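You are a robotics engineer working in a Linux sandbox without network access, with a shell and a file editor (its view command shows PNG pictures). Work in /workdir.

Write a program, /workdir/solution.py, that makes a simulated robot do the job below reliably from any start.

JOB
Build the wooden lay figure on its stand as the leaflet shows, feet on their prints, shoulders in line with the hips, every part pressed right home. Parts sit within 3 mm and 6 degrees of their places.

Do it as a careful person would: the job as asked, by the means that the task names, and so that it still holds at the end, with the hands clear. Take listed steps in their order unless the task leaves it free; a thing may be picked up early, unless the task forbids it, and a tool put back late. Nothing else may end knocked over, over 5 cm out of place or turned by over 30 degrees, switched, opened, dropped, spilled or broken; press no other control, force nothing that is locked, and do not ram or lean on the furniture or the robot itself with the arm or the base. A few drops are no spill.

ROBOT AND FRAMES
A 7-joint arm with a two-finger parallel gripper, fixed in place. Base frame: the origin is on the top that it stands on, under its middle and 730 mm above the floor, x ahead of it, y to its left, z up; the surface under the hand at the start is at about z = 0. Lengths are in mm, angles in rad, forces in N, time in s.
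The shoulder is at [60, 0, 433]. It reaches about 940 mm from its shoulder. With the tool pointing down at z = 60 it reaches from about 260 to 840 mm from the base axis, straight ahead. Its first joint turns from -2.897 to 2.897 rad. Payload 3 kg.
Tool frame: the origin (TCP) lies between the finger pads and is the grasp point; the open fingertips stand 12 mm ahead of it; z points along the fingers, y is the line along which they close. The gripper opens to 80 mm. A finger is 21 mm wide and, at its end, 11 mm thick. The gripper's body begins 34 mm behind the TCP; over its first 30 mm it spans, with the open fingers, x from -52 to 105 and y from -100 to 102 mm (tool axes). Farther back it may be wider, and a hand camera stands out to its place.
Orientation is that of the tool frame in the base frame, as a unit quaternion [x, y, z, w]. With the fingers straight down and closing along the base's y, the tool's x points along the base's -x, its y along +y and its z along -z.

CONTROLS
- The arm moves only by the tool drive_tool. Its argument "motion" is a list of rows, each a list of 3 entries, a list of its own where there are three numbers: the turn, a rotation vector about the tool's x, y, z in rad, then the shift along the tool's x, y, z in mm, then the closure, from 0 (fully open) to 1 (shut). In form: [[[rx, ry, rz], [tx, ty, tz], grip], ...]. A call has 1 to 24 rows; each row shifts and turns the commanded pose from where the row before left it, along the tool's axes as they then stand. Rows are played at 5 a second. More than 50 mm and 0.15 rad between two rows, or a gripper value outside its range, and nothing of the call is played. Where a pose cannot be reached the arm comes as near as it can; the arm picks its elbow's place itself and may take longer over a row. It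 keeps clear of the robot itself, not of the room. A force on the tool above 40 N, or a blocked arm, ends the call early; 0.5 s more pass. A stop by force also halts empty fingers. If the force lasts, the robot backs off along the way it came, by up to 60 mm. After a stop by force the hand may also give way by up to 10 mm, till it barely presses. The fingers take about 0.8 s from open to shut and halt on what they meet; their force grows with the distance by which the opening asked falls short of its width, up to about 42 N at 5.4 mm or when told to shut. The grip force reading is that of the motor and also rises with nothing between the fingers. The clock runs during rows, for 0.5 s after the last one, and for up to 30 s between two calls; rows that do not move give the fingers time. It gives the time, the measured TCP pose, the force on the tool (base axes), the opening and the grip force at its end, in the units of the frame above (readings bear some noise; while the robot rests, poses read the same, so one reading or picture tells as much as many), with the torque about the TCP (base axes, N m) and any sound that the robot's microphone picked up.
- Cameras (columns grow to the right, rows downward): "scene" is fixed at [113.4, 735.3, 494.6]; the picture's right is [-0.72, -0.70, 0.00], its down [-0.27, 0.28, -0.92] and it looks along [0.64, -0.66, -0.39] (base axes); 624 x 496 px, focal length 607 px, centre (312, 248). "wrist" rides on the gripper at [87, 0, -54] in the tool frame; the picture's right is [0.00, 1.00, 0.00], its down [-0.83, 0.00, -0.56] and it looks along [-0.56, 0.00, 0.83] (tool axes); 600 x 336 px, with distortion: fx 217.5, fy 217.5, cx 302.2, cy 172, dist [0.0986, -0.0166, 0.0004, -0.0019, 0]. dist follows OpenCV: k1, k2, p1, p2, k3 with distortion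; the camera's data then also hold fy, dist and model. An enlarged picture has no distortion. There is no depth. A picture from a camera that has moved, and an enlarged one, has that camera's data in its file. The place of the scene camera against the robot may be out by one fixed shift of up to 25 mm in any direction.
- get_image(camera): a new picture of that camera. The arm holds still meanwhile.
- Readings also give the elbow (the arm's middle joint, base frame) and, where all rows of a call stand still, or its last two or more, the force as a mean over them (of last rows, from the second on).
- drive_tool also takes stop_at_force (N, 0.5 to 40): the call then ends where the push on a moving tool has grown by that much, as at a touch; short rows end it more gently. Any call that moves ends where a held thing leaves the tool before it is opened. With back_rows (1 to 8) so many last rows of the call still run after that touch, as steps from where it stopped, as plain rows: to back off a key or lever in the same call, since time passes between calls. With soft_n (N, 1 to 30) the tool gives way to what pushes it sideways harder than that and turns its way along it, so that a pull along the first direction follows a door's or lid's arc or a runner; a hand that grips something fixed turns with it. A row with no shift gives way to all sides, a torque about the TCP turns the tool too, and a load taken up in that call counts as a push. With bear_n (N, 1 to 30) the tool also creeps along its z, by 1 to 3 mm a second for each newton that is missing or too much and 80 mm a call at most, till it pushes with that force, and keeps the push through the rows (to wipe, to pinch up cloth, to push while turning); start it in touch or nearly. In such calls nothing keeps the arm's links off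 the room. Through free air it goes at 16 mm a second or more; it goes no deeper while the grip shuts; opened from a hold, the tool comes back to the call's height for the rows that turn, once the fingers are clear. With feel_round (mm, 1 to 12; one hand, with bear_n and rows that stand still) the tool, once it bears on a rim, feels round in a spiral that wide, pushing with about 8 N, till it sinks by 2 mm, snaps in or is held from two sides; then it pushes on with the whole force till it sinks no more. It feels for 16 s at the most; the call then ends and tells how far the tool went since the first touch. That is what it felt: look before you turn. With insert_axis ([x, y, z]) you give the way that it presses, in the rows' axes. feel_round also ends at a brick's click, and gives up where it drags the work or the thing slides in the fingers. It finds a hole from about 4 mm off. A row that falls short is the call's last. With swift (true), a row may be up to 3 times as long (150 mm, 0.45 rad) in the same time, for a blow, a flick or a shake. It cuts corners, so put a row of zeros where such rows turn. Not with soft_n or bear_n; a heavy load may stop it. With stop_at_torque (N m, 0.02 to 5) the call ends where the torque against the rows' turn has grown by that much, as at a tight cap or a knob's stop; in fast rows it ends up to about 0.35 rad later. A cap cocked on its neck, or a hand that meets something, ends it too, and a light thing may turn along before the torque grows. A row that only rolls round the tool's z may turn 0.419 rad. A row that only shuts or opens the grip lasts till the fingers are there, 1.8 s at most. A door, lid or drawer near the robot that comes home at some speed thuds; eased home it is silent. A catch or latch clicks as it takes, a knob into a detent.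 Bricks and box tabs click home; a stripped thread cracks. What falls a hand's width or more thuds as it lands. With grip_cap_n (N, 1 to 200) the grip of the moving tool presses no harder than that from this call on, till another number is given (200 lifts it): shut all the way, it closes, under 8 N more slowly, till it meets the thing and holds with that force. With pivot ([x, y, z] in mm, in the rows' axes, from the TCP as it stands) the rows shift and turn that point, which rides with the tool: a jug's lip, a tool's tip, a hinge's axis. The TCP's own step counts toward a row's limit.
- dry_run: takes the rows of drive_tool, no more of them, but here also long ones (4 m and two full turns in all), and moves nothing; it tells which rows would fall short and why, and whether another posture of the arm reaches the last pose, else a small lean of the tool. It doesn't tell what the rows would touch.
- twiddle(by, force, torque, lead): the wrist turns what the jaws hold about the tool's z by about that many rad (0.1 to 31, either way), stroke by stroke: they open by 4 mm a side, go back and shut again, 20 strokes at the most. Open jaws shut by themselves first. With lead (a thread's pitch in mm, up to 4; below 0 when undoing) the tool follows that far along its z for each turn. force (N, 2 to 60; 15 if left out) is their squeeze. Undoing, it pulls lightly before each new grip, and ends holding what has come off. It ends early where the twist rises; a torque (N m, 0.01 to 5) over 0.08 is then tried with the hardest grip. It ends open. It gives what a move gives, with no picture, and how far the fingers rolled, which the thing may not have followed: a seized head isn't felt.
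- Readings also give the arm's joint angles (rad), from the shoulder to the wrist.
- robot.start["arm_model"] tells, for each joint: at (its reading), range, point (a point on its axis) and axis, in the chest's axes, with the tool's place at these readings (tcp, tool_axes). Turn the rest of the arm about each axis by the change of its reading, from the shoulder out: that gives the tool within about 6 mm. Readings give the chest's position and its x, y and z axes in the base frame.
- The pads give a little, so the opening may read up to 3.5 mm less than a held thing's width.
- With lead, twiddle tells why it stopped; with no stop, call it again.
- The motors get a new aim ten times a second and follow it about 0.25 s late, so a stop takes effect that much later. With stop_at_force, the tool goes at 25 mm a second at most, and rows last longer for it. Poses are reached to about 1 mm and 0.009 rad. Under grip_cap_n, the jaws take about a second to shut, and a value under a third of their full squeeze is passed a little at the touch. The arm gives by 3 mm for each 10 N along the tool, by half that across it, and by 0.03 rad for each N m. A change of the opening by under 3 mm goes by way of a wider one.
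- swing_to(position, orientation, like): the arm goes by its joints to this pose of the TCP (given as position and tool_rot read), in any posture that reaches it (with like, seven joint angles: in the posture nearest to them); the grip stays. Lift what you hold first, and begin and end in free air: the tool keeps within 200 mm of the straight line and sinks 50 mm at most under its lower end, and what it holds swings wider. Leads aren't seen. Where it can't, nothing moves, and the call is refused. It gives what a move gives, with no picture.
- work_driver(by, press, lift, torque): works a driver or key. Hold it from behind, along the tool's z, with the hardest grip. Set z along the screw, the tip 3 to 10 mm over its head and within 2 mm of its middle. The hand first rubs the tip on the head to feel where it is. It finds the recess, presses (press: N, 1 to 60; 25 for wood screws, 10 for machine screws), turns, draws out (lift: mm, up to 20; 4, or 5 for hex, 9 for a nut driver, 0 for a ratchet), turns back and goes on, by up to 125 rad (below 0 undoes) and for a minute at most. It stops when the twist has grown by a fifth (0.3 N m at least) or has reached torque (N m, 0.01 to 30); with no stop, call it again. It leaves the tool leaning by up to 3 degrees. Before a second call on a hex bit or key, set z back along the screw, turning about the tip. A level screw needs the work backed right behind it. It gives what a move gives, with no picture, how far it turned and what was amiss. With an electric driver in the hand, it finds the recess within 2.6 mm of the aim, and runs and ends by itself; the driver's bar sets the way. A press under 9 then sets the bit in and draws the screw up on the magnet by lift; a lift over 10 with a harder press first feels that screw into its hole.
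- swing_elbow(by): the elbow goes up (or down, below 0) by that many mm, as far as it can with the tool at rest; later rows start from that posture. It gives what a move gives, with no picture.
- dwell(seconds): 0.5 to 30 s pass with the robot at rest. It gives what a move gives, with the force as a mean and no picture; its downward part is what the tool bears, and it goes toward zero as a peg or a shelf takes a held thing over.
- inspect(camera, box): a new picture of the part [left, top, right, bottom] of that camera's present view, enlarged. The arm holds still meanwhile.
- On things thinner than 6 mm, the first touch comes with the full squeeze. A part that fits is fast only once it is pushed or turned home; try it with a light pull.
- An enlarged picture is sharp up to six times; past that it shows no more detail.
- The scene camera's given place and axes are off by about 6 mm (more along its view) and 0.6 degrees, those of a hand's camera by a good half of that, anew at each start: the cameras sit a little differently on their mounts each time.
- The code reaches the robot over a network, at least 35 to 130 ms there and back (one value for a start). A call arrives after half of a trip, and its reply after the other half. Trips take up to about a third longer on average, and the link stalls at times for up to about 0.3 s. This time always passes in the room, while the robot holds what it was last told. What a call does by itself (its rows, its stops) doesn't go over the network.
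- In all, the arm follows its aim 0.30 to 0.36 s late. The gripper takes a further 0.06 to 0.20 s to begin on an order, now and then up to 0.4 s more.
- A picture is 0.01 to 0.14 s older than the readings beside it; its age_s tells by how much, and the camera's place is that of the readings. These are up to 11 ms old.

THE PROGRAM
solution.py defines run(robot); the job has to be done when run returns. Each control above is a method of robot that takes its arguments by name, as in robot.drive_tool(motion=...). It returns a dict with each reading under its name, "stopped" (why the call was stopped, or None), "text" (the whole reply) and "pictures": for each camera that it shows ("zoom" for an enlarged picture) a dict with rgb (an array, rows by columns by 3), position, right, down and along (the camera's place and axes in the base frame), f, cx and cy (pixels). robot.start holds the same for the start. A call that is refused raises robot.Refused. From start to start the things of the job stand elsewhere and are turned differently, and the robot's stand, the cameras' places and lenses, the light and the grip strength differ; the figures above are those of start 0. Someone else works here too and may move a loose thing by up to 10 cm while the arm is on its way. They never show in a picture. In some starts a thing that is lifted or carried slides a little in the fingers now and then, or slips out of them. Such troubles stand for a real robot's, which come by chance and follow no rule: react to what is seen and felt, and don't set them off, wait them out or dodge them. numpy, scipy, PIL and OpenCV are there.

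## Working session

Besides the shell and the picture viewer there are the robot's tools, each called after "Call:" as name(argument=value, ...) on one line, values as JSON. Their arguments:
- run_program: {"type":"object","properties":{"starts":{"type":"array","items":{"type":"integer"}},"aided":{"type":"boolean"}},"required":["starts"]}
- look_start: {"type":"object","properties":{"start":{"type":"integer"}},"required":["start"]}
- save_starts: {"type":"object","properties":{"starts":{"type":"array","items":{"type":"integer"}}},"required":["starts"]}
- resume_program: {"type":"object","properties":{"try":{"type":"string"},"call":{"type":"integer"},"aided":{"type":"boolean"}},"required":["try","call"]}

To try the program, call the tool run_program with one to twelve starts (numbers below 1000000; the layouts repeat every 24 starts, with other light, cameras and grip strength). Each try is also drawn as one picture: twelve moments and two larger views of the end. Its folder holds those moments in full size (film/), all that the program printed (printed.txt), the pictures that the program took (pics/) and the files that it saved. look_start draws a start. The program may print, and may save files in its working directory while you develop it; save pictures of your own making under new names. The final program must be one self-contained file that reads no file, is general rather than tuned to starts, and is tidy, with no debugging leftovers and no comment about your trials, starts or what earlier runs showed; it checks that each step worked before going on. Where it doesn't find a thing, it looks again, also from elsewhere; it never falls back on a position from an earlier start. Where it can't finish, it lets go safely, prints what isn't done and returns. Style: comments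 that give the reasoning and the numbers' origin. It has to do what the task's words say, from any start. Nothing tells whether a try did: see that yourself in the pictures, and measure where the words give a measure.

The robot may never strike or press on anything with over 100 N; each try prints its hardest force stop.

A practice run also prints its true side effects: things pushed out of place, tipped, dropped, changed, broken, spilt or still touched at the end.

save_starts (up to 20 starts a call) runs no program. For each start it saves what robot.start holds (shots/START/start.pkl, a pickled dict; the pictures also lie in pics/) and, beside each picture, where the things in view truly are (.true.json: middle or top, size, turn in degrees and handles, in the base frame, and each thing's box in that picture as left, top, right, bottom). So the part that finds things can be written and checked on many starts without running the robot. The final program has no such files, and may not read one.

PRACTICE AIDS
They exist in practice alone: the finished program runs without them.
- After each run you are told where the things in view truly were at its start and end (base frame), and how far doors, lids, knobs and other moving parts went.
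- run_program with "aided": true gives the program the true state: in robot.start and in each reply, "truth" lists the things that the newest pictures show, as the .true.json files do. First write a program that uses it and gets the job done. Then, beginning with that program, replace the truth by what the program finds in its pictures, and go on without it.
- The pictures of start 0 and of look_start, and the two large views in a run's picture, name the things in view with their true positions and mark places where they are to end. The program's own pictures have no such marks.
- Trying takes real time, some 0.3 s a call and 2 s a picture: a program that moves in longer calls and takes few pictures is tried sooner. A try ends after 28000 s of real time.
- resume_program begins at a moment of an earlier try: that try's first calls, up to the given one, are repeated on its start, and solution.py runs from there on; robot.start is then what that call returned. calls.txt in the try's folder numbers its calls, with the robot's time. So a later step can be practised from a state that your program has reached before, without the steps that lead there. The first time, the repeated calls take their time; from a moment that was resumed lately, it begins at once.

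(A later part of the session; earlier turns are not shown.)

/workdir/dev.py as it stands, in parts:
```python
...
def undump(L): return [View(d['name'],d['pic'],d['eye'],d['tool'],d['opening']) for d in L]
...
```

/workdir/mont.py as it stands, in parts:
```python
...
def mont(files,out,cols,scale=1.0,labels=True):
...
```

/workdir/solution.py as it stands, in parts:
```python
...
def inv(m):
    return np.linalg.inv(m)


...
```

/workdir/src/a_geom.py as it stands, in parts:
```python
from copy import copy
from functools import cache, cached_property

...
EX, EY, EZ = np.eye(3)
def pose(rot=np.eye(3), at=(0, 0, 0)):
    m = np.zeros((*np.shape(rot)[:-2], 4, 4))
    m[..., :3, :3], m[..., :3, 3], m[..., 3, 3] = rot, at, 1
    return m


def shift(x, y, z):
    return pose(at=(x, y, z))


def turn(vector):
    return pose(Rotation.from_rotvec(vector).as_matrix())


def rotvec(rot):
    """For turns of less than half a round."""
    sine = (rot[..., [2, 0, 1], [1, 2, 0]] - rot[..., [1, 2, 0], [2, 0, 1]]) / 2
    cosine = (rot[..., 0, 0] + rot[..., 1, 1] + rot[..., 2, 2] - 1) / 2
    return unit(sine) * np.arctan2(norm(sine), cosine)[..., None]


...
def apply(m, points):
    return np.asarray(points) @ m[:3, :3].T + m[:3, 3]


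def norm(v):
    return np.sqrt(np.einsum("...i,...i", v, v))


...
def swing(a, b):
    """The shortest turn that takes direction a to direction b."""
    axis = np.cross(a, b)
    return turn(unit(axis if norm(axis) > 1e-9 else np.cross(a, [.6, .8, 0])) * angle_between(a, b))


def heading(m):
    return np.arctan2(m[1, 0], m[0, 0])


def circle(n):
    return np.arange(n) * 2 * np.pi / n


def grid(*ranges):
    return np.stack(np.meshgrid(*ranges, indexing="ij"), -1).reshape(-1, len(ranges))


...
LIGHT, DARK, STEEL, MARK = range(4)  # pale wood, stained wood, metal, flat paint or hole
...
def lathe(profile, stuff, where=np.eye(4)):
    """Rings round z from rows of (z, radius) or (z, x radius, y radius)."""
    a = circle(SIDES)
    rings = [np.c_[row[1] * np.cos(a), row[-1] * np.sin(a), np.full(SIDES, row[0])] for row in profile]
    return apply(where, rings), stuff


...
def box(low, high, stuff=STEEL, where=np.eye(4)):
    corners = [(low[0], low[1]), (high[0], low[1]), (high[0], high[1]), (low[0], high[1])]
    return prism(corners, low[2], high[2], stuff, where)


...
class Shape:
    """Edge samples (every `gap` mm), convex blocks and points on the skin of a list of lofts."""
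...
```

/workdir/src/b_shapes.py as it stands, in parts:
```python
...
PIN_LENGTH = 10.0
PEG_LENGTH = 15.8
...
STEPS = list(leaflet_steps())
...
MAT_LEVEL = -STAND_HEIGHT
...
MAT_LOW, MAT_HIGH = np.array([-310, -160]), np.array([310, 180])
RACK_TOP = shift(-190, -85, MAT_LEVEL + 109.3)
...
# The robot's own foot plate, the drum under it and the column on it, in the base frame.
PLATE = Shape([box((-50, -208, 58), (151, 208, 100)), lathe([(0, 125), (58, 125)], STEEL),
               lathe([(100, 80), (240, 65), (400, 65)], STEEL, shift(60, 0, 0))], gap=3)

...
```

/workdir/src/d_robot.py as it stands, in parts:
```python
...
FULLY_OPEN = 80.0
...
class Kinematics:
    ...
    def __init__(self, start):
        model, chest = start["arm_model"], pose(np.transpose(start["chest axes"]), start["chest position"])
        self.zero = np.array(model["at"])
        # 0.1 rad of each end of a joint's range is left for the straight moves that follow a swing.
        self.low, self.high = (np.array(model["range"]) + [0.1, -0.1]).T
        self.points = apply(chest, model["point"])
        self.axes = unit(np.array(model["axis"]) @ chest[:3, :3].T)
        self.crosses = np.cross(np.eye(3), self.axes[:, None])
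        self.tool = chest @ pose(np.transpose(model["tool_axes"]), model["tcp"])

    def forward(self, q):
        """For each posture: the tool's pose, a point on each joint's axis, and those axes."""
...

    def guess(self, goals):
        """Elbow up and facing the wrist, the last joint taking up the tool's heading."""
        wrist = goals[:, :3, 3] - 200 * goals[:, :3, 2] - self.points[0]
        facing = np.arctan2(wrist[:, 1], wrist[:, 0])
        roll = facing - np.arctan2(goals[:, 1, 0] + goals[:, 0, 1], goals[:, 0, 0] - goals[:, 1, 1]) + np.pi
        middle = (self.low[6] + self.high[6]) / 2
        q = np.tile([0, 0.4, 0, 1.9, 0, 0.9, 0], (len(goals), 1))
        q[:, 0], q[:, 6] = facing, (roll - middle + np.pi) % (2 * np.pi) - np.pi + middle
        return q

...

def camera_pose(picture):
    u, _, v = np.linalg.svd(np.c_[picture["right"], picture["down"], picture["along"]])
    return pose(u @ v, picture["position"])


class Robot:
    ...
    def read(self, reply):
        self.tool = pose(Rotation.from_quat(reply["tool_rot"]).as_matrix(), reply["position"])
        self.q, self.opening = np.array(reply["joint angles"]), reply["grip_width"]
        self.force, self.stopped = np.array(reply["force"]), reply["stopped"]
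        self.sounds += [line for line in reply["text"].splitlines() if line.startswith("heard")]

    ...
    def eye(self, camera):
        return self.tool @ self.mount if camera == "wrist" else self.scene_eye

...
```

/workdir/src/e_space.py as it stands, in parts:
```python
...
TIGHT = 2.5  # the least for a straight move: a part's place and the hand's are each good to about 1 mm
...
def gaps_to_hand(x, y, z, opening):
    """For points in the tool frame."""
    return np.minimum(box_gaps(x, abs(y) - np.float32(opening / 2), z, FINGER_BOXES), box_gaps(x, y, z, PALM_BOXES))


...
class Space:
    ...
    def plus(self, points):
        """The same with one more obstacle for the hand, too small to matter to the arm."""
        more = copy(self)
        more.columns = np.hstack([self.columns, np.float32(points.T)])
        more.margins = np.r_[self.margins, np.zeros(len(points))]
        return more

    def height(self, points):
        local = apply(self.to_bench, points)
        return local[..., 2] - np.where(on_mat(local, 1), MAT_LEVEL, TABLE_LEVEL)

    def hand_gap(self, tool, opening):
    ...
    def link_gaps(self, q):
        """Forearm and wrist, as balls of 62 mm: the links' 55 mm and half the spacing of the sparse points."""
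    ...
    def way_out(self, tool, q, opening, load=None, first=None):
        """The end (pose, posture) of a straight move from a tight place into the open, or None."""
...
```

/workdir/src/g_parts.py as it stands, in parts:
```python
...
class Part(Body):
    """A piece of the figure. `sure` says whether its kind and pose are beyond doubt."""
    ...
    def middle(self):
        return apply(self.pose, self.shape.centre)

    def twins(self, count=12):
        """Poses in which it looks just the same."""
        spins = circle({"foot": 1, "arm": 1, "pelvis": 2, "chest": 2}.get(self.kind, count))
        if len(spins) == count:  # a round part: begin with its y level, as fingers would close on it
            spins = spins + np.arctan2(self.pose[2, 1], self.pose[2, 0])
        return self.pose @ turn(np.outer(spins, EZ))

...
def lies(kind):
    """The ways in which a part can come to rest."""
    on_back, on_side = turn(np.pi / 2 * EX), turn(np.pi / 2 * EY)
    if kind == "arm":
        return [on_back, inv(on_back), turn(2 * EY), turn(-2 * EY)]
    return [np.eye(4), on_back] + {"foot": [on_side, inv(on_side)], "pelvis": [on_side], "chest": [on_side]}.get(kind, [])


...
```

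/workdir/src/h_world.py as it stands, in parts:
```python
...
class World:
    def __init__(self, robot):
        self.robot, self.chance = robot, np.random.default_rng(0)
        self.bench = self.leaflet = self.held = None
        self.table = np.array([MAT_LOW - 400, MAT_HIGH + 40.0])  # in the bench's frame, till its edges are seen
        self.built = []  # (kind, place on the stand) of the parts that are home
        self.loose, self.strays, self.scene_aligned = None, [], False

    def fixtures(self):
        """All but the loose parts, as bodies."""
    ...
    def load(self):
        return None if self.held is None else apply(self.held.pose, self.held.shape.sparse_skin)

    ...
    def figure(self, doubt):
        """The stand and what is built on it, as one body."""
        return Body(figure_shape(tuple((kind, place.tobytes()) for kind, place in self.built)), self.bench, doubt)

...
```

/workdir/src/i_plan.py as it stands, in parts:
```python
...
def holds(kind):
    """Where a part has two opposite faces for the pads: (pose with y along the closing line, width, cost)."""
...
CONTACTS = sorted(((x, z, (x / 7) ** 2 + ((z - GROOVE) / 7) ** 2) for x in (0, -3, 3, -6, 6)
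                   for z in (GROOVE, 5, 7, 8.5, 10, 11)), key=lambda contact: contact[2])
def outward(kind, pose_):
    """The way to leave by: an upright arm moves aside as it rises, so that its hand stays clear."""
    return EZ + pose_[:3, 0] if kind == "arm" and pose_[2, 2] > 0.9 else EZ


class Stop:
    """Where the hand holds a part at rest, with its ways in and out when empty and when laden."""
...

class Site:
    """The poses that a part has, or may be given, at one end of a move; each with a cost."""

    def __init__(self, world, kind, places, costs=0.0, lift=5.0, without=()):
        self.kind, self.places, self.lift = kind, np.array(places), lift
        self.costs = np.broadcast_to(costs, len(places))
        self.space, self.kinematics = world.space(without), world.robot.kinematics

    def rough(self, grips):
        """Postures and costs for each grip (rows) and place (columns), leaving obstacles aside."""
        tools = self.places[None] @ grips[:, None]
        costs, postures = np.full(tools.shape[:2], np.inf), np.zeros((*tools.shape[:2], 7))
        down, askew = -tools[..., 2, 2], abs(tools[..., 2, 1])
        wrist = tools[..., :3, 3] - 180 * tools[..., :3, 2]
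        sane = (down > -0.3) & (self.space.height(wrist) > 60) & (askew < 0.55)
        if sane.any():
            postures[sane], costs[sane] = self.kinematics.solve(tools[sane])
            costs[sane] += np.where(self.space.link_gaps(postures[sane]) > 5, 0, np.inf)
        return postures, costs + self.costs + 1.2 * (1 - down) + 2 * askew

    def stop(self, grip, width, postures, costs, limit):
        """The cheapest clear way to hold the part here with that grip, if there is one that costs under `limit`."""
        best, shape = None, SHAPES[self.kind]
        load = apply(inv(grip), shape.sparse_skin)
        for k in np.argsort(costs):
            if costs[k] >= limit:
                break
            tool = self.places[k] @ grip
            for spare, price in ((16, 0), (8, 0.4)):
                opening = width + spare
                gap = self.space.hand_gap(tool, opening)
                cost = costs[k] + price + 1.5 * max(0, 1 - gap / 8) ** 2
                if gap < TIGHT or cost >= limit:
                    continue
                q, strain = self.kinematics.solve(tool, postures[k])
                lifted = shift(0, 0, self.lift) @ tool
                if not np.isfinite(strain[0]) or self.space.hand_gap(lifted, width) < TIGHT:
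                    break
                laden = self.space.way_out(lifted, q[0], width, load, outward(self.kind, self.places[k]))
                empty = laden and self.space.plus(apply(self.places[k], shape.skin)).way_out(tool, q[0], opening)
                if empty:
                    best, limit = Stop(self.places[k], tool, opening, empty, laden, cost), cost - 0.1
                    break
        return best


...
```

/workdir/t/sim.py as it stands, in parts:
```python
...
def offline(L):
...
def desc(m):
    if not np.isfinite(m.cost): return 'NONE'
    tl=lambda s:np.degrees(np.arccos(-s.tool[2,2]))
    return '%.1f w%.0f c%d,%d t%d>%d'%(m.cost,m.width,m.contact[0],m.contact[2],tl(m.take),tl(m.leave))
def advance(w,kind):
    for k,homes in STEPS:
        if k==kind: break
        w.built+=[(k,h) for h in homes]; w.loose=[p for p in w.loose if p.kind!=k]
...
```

View /workdir/v/a.jpg

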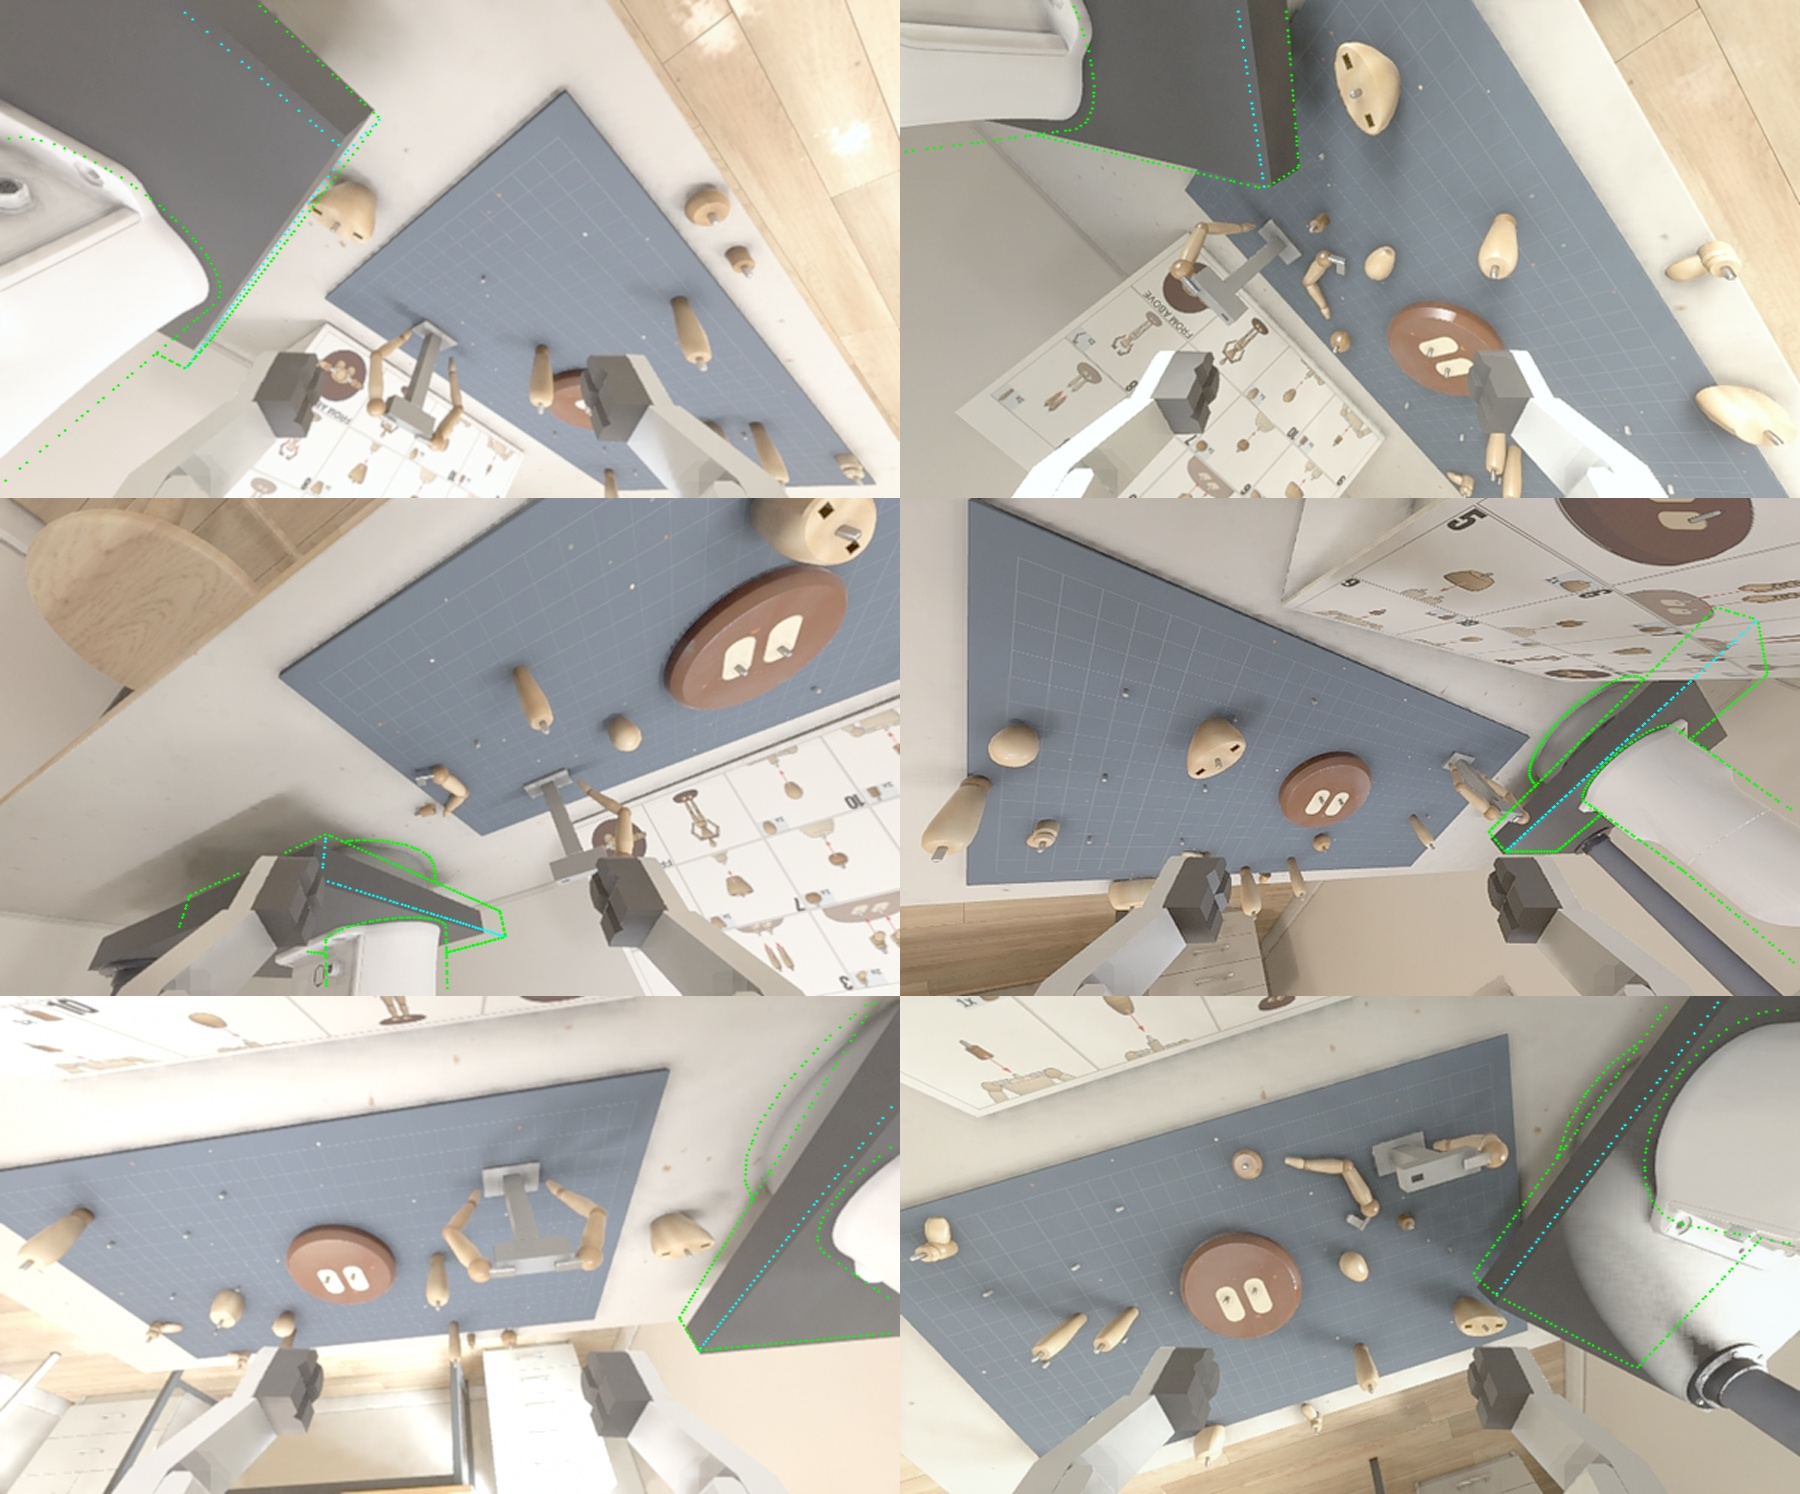

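```bash
cd /workdir && cat > t/j.py <<'E'
from t.c import *
V=undump(pickle.load(open('t/plate.pkl','rb')))
for v in V: v.rgb=(255*(v.rgb/255.)**.5).astype(np.uint8)
# ortho-rectify on z=100
ims=[]
for v in V[:24:2]:
    lens = np.array([[v.f, 0, v.middle[0]], [0, v.f, v.middle[1]], [0, 0, 1]])
    lv=inv(v.eye)@shift(-200,250,100)
    im=cv2.warpPerspective(v.rgb[:,:,::-1].copy(),lens@(lv[:3,[0,1,3]]*[1,-1,1]),(420,500),flags=cv2.INTER_LINEAR|cv2.WARP_INVERSE_MAP)
    for x in range(-200,220,50): cv2.line(im,(x+200,0),(x+200,500),(0,200,0) if x else (0,0,255))
    for y in range(-250,260,50): cv2.line(im,(0,250-y),(420,250-y),(0,200,0) if y else (0,0,255))
    ims.append(im)
mont(ims,'v/a.jpg',4,1)
E
./py t/j.py
```

```text
(no output)
```

View /workdir/v/a.jpg

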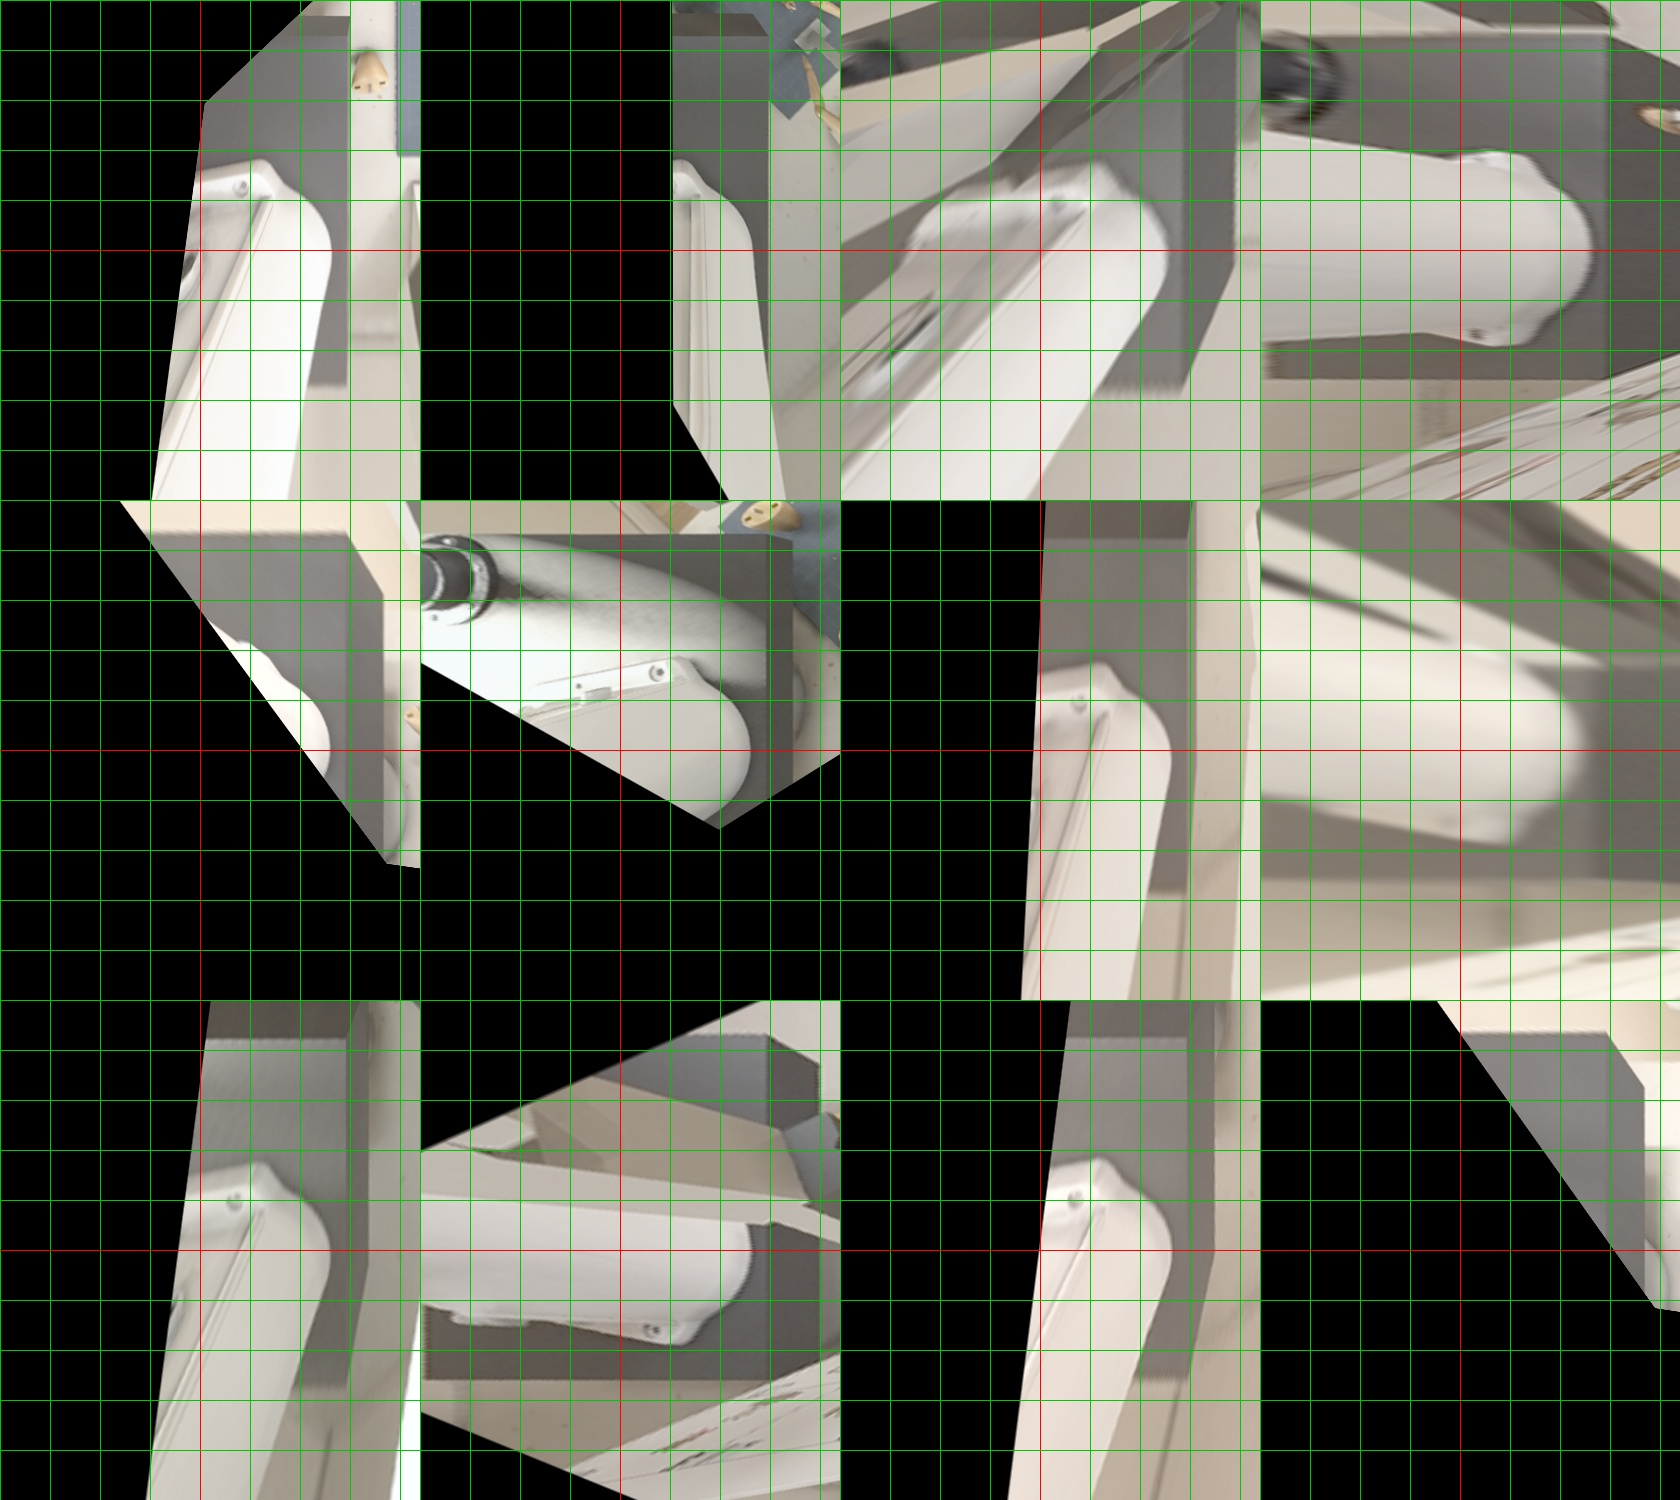

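```bash
cd /workdir && python3 - <<'E'
s=open('src/b_shapes.py').read()
s=s.replace('''PLATE = Shape([box((-50, -208, 58), (151, 208, 100)), lathe([(0, 125), (58, 125)], STEEL),
               lathe([(100, 80), (240, 65), (400, 65)], STEEL, shift(60, 0, 0))], gap=3)''','''PLATE = Shape([box((-20, -131, 58), (147, 213, 100)), lathe([(0, 125), (58, 125)], STEEL),
               lathe([(100, 73, 93), (150, 70, 70), (240, 60, 60), (400, 60, 60)], STEEL, shift(60, 0, 0))], gap=3)''')
open('src/b_shapes.py','w').write(s)
s=open('src/d_robot.py').read()
s=s.replace('''        # 0.1 rad of each end of a joint's range is left for the straight moves that follow a swing.
        self.low, self.high = (np.array(model["range"]) + [0.1, -0.1]).T''','''        # The model is good to about 6 mm, so a little of each end of a joint's range is left unused.
        self.low, self.high = (np.array(model["range"]) + [0.05, -0.05]).T''')
a=s.index('    def guess(self'); b=s.index('def camera_pose')
s=s[:a]+'''    def guess(self, goals, twist):
        """Elbow up and facing the wrist, the last joint taking up the tool's heading."""
        wrist = goals[:, :3, 3] - 200 * goals[:, :3, 2] - self.points[0]
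        facing = np.arctan2(wrist[:, 1], wrist[:, 0])
        roll = facing - np.arctan2(goals[:, 1, 0] + goals[:, 0, 1], goals[:, 0, 0] - goals[:, 1, 1]) + np.pi - twist
        middle = (self.low[6] + self.high[6]) / 2
        q = np.tile([0, 0.4, 0, 1.9, 0, 0.9, 0], (len(goals), 1)) + np.outer(twist != 0, [0, 0, 0, 0.8, 0, -0.7, 0])
        q[:, 0], q[:, 4], q[:, 6] = facing, twist, (roll - middle + np.pi) % (2 * np.pi) - np.pi + middle
        return q

    def solve(self, goals, seed=None, twist=0.0):
        """Postures for the tool poses, and the strain of each: 0 is easy, 1 is awkward, inf is out of reach.

        They lie near the `seed` posture or, without one, have the forearm rolled by about `twist`.
        """
        goals = np.reshape(goals, (-1, 4, 4))
        twist = np.broadcast_to(twist, len(goals))
        q = self.guess(goals, twist) if seed is None else np.tile(seed, (len(goals), 1))
        for round_ in range(32):
            tools, points, axes = self.forward(q)
            # Lengths are counted in units of 300 mm, about a link, to weigh as much as angles.
            miss = np.c_[(goals - tools)[:, :3, 3] / 300, rotvec(goals[:, :3, :3] @ tools[:, :3, :3].swapaxes(1, 2))]
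            rates = np.concatenate([np.cross(axes, tools[:, None, :3, 3] - points) / 300, axes], 2)
            agility = rates.swapaxes(1, 2) @ rates
            if seed is not None and abs(miss).max() < 1e-4:
                break
            urge = (rates @ miss[..., None])[..., 0]
            rates = rates * ~((q <= self.low) & (urge < 0) | (q >= self.high) & (urge > 0))[..., None]
            # The spare joint keeps the elbow up and the forearm as asked; the last rounds only close the gap.
            wish = np.zeros_like(q)
            if seed is None and round_ < 20:
                wish[:, 2], wish[:, 4] = -0.3 * q[:, 2] * (twist == 0), 0.1 * (twist - q[:, 4])
            rest = miss - (wish[:, None] @ rates)[:, 0]
            damped = rates.swapaxes(1, 2) @ rates + 1e-3 * np.eye(6)
            change = wish + (rates @ np.linalg.solve(damped, rest[..., None]))[..., 0]
            q = np.clip(q + change * np.minimum(1, 0.35 / (abs(change).max(1, keepdims=True) + 1e-9)),
                        self.low, self.high)
        agility = np.sqrt(np.maximum(np.linalg.eigvalsh(agility)[:, 0], 0))
        to_limit = np.minimum(q - self.low, self.high - q).min(1)
        strain = np.clip(1 - agility / 0.3, 0, 1) + 0.7 * np.clip(1 - to_limit / 0.3, 0, 1) + 0.3 * abs(q[:, 2])
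        return q, np.where((norm(miss) < 0.003) & (agility > 0.06), strain, np.inf)


'''+s[b:]
open('src/d_robot.py','w').write(s)
s=open('src/i_plan.py').read()
a=s.index('class Site')
s=s[:a]+'''class Site:
    """The poses that a part has, or may be given, at one end of a move; each with a cost."""

    def __init__(self, world, part, places, costs=0.0, lift=5.0):
        self.kind, self.shape, self.places, self.lift = part.kind, part.shape, np.array(places), lift
        self.costs, self.shunned = np.broadcast_to(costs, len(places)), np.reshape(world.shunned, (-1, 4, 4))
        self.space, self.kinematics = world.space(without=[part]), world.robot.kinematics

    def leaning(self, grip):
        """The cost of each place with that grip, from the tool's attitude alone: best upright, with level pads."""
        tools = self.places @ grip
        down, askew = -tools[:, 2, 2], abs(tools[:, 2, 1])
        sane = (down > -0.2) & (askew < 0.55) & (self.space.height(tools[:, :3, 3] - 180 * tools[:, :3, 2]) > 60)
        return np.where(sane, self.costs + 1.2 * (1 - down) + 2 * askew, np.inf)

    def reach(self, grip, width):
        """Postures and costs for each place; inf where the arm can't get or the hand plainly has no room."""
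        tools, costs = self.places @ grip, self.leaning(grip)
        for k in np.flatnonzero(costs < np.inf):
            tried = (norm((self.shunned - tools[k])[:, :3, 3]) < 25) & (norm(rotvec(inv(self.shunned) @ tools[k])) < 0.3)
            costs[k] += 2.5 * tried.sum() if self.space.hand_gap(tools[k] @ shift(0, 0, -16), width + 8) > 0 else np.inf
        postures, strains = np.zeros((len(tools), 7)), np.full(len(tools), np.inf)
        near_base = norm((tools[:, :3, 3] - 200 * tools[:, :3, 2] - self.kinematics.points[0])[:, :2]) < 270
        # Close to the base, a rolled forearm puts the wrist beside the tool instead of between it and the column.
        for twists, allowed in (([0], True), ([-2.4, -1.2, 1.2, 2.4], near_base)):
            left = np.repeat(np.flatnonzero((costs < np.inf) & (strains == np.inf) & allowed), len(twists))
            if len(left):
                q, strain = self.kinematics.solve(tools[left], twist=np.resize(twists, len(left)))
                strain += np.where(self.space.link_gaps(q) > 5, 0.5 * (len(twists) > 1), np.inf)
                order = np.argsort(-strain)  # the best is written last
                postures[left[order]], strains[left[order]] = q[order], strain[order]
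        return postures, costs + strains

    def stop(self, grip, width, reach, limit=np.inf):
        """The cheapest clear way to hold the part here with that grip, if there is one that costs under `limit`."""
        best, load, (postures, costs) = None, apply(inv(grip), self.shape.sparse_skin), reach
        for k in np.argsort(costs):
            tool, lifted = self.places[k] @ grip, shift(0, 0, self.lift) @ self.places[k] @ grip
            if costs[k] >= limit:
                break
            for opening, price in ((min(width + 16, FULLY_OPEN), 0), (width + 8, 0.4)):
                gap = self.space.hand_gap(tool, opening)
                cost = costs[k] + price + 1.5 * max(0, 1 - gap / 8) ** 2
                if gap < TIGHT or cost >= limit:
                    continue
                (q,), (strain,) = self.kinematics.solve(tool, postures[k])
                if strain == np.inf or self.space.hand_gap(lifted, width) < TIGHT:
                    break
                laden = self.space.way_out(lifted, q, width, load, outward(self.kind, self.places[k]))
                empty = laden and self.space.plus(apply(self.places[k], self.shape.skin)).way_out(tool, q, opening)
                if empty:
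                    best, limit = Stop(self.places[k], tool, opening, empty, laden, cost), cost - 0.1
                    break
        return best


class Move:
    """The cheapest grip for taking a part from one site to another; `cost` is inf if none is under `limit`."""

    TILTS = np.radians([0, *np.outer([12, 24, 35, 45, 57, 70, 90, 105, 120], [1, -1]).ravel()])
    # In a corner the fingers may have to come askew; closing, they turn the light part to suit them.
    SKEWS = [(np.eye(4), 0.0)] + [(turn(np.radians(angle) * axis), 1.5 + angle / 15)
                                  for angle in (14, 28, 42) for axis in (EX, -EX, EZ, -EZ)]

    def __init__(self, part, source, target, limit):
        self.part, self.cost, self.limit = part, np.inf, limit
        queue, ticket = [], count()
        for (hold, width, cost), tilt in product(holds(part.kind), self.TILTS):
            final = hold @ turn(tilt * EY)
            leaving = target.leaning(final).min()
            for skew, price in self.SKEWS if leaving < np.inf else []:
                first = hold @ skew @ turn(tilt * EY)
                # Askew, the part spans more of a pad's 20 mm.
                wide = (width + 20 * np.sqrt(1 - min(skew[1, 1], 1) ** 2)) / skew[1, 1]
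                queue.append((cost + price + source.leaning(first).min() + leaving, next(ticket),
                              (first, final, wide, width, cost + price), None))
        # Best first: a grip is looked at more closely only while it may still beat the best one so far.
        heapq.heapify(queue)
        reaches = {}
        while queue and queue[0][0] < self.limit:
            _, _, option, detail = heapq.heappop(queue)
            first, final, wide, width, cost = option
            if detail:
                self.consider(source, target, *option, *detail)
            elif wide < FULLY_OPEN - 8 and (taking := source.reach(first, wide))[1].min() < np.inf:
                if final.tobytes() not in reaches:
                    reaches[final.tobytes()] = target.reach(final, width)
                leaving = reaches[final.tobytes()]
                for x, z, price in CONTACTS:
                    heapq.heappush(queue, (cost + price + taking[1].min() + leaving[1].min(), next(ticket), option,
                                           (np.array([x, 0, z]), price, taking, leaving)))

    def consider(self, source, target, first, final, wide, width, cost, contact, price, taking, leaving):
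        first, final, cost = first @ shift(*-contact), final @ shift(*-contact), cost + price
        # The rest of the part has to stay 0.8 mm clear of the fingers, but for a bulge of 0.5 mm beside the touch.
        if gaps_to_hand(*apply(inv(final), self.part.shape.skin).T, width + 2.6).min() < 0.8:
            return
        take = source.stop(first, wide, taking, self.limit - cost - leaving[1].min())
        leave = take and target.stop(final, width, leaving, self.limit - cost - take.cost)
        if leave:
            self.first, self.final, self.width, self.contact, self.take, self.leave = first, final, width, contact, take, leave
            self.cost = cost + take.cost + leave.cost
            self.limit = self.cost - 0.25  # a slightly better one isn't worth the search


def source_of(world, part):
    racked = part.kind == "arm" and apply(inv(world.bench), part.pose[:3, 3])[2] > RACK_TOP[2, 3] - 10
    return Site(world, part, part.twins(24), lift=PEG_LENGTH + 5 if racked else 5)


def hover_height(kind):
    """With its bore or peg 4 mm clear of the figure."""
    return (PEG_LENGTH if kind == "arm" else PIN_LENGTH) + 4


def homes_of(world, part, homes):
    places = np.concatenate([Part(part.kind, world.bench @ home).twins(24) for home in homes])
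    return Site(world, part, places, lift=hover_height(part.kind))


def parking_for(world, part):
    """Free spots on the mat within easy reach: upright if that can be done, else lying."""
    spots = apply(world.bench, grid(*map(np.arange, MAT_LOW + 45, MAT_HIGH - 40, (15, 15)), [MAT_LEVEL]))
    space = world.space()
    tall = cKDTree(space.columns.T[space.columns[2] > spots[0, 2] + 5, :2])
    room = np.minimum(tall.query(spots[:, :2])[0], 110)
    # The arm is nimblest about 500 mm out, and the hand needs 150 mm from the figure to lean any way.
    worth = room - 0.3 * abs(norm(spots[:, :2]) - 500) - np.maximum(170 - norm(spots - world.bench[:3, 3]), 0)
    worth[room < part.shape.radius + 8] = -np.inf
    places, costs = [], []
    for rank in range(2):
        spot = spots[np.argmax(worth)]
        worth[norm(spots - spot) < 70] -= 100
        for lie in lies(part.kind)[:2] if part.kind == "arm" else lies(part.kind):
            for twin in Part(part.kind, lie).twins(2)[:1 if lie[2, 2] > 0.9 else 2]:
                resting = shift(*-apply(twin, part.shape.centre) * [1, 1, 0]) @ twin
                resting = shift(0, 0, -apply(resting, part.shape.corners)[:, 2].min()) @ resting
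                places += [shift(*spot) @ turn(a * EZ) @ resting for a in circle(8)]
                costs += [0.4 * rank + (0 if lie[2, 2] > 0.9 else 2)] * 8
    return Site(world, part, places, np.array(costs) - min(costs))
'''
open('src/i_plan.py','w').write(s)
s=open('src/a_geom.py').read()
s=s.replace("from copy import copy\nfrom functools import cache, cached_property","import heapq\nfrom copy import copy\nfrom functools import cache, cached_property\nfrom itertools import count, product")
open('src/a_geom.py','w').write(s)
s=open('src/h_world.py').read()
s=s.replace('''        self.loose, self.strays, self.scene_aligned = None, [], False
''','''        self.loose, self.strays, self.scene_aligned = None, [], False
        self.shunned = []  # tool poses at which something went wrong
''')
open('src/h_world.py','w').write(s)
E
grep -n "count" src/*.py | grep -v "def \|#" | head -40
cat > t/k.py <<'E'
from t.sim import *
CASES=[(1,'neck',(351,53)),(1,'chest',(310,120)),(2,'pelvis',(251,114)),(2,'arm',(423,204)),(3,'arm',(276,-114)),(4,'arm',(275,275)),(6,'neck',(244,54)),(8,'arm',(240,128)),(8,'neck',(197,104)),(14,'chest',(241,16)),(23,'chest',(172,103)),(7,'arm',(506,-6))]
for L,kind,near in CASES[int(sys.argv[1])::2]:
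    w=offline(L); advance(w,kind); p=min((p for p in w.loose if p.kind==kind),key=lambda p:norm(p.middle()[:2]-near))
    t=time.time(); m=Move(p,source_of(w,p),homes_of(w,p,dict(STEPS)[kind]),7); t1=time.time()
    n=Move(p,source_of(w,p),parking_for(w,p),12)
    print(L,kind,'direct',desc(m),'%.0fs'%(t1-t),'park',desc(n),'%.0fs'%(time.time()-t1),(np.round(n.leave.place[:3,[2,3]].T,0).ravel(),n.take.empty[1],'skew %.0f'%np.degrees(norm(rotvec(inv(n.first)@n.final)))) if n.cost<99 else '',flush=True)
E
```

```text
src/a_geom.py:4:from itertools import count, product
src/a_geom.py:144:                count = np.maximum(1, np.round(norm(b - a) / gap)).astype(int)
src/a_geom.py:145:                k = np.repeat(np.arange(len(a)), count)
src/a_geom.py:146:                part = (np.arange(len(k)) - (np.cumsum(count) - count)[k] + 0.5) / count[k]
src/a_geom.py:148:                                     (norm(b - a) / count)[k], np.full(len(k), stuff)])
src/a_geom.py:200:        return np.bincount(i[hit], minlength=len(points)) > 0
src/a_geom.py:206:        return np.bincount(i[depth.max(1, initial=-1e9) < margin], minlength=len(points)) > 0
src/d_robot.py:106:        """Rows for a straight move of at most `pace` mm a row. They count from the measured pose."""
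src/d_robot.py:108:        count = int(max(norm(way) / pace, norm(spin) / 0.1)) + 1
src/d_robot.py:109:        return [[(spin / count).tolist(), (way / count @ (self.tool @ turn(spin * i / count))[:3, :3]).tolist(),
src/d_robot.py:110:                 self.closure] for i in range(count)]
src/d_robot.py:121:        return [[[0, 0, 0], [0, 0, 0], self.closure]] * count
src/e_space.py:115:        count = int(abs(b - a) @ [900, 900, 500, 600, 330, 330, 130] / 12) + 2
src/e_space.py:116:        postures = np.linspace(a, b, count)
src/f_find.py:23:    return np.c_[a * np.cos(circle(count)), b * np.sin(circle(count)), np.full(count, z)]
src/g_parts.py:19:        spins = circle({"foot": 1, "arm": 1, "pelvis": 2, "chest": 2}.get(self.kind, count))
src/g_parts.py:89:        count = ((np.array(high) - low) / self.CELL).astype(int) + 1
src/g_parts.py:90:        sums = np.zeros((*count[::-1], 2), np.float32)
src/g_parts.py:94:            for k in range(count[2]):
src/g_parts.py:97:                                               count[:2].tolist(), flags=cv2.INTER_LINEAR | cv2.WARP_INVERSE_MAP)
src/g_parts.py:100:        self.values = np.full(count, -1, np.float32)
src/g_parts.py:123:        core, middle, count = shape.core, shape.core.mean(0), 300
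src/g_parts.py:124:        spins = turn(np.outer(chance.uniform(0, 2 * np.pi, count), EZ))
src/g_parts.py:125:        rots = (spins @ turn(chance.normal(0, 0.25, (count, 3)) * (chance.random((count, 1)) < 0.5)) @ lie)[:, :3, :3]
src/g_parts.py:126:        places = blob[chance.integers(len(blob), size=count)]
src/g_parts.py:127:        places[::2] = blob.mean(0) + chance.normal(0, 2, (count // 2, 3))
src/g_parts.py:134:            noise = scatter * chance.normal(size=(count, 6)) * (np.arange(count) >= len(best))[:, None]
src/g_parts.py:135:            parents = np.resize(best, count)
src/g_parts.py:162:        return sorted(usable, key=lambda view: view.grain(point))[:count]
src/g_parts.py:165:        """The part, fitted from a first guess. Its merit grows with the wooden pixels that it accounts for."""
src/h_world.py:72:        robot, count = self.robot, 320
src/h_world.py:73:        aims = targets[self.chance.integers(len(targets), size=count)]
src/h_world.py:77:        lean = outward + self.chance.normal(0, [0.25, 0.25, 0], (count, 3))
src/h_world.py:78:        tools = turn(lean) @ turn(np.outer(self.chance.uniform(0, 2 * np.pi, count), EZ)) @ DOWN
src/h_world.py:80:        reach = apply(robot.mount, sights * distance * self.chance.uniform(0.9, 1.25, (count, 1)))
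src/h_world.py:95:        """Pictures of the targets from `count` places, chosen to tell the most about where they are."""
src/h_world.py:115:        for _ in range(min(count, len(options))):
src/i_plan.py:109:        queue, ticket = [], count()
```

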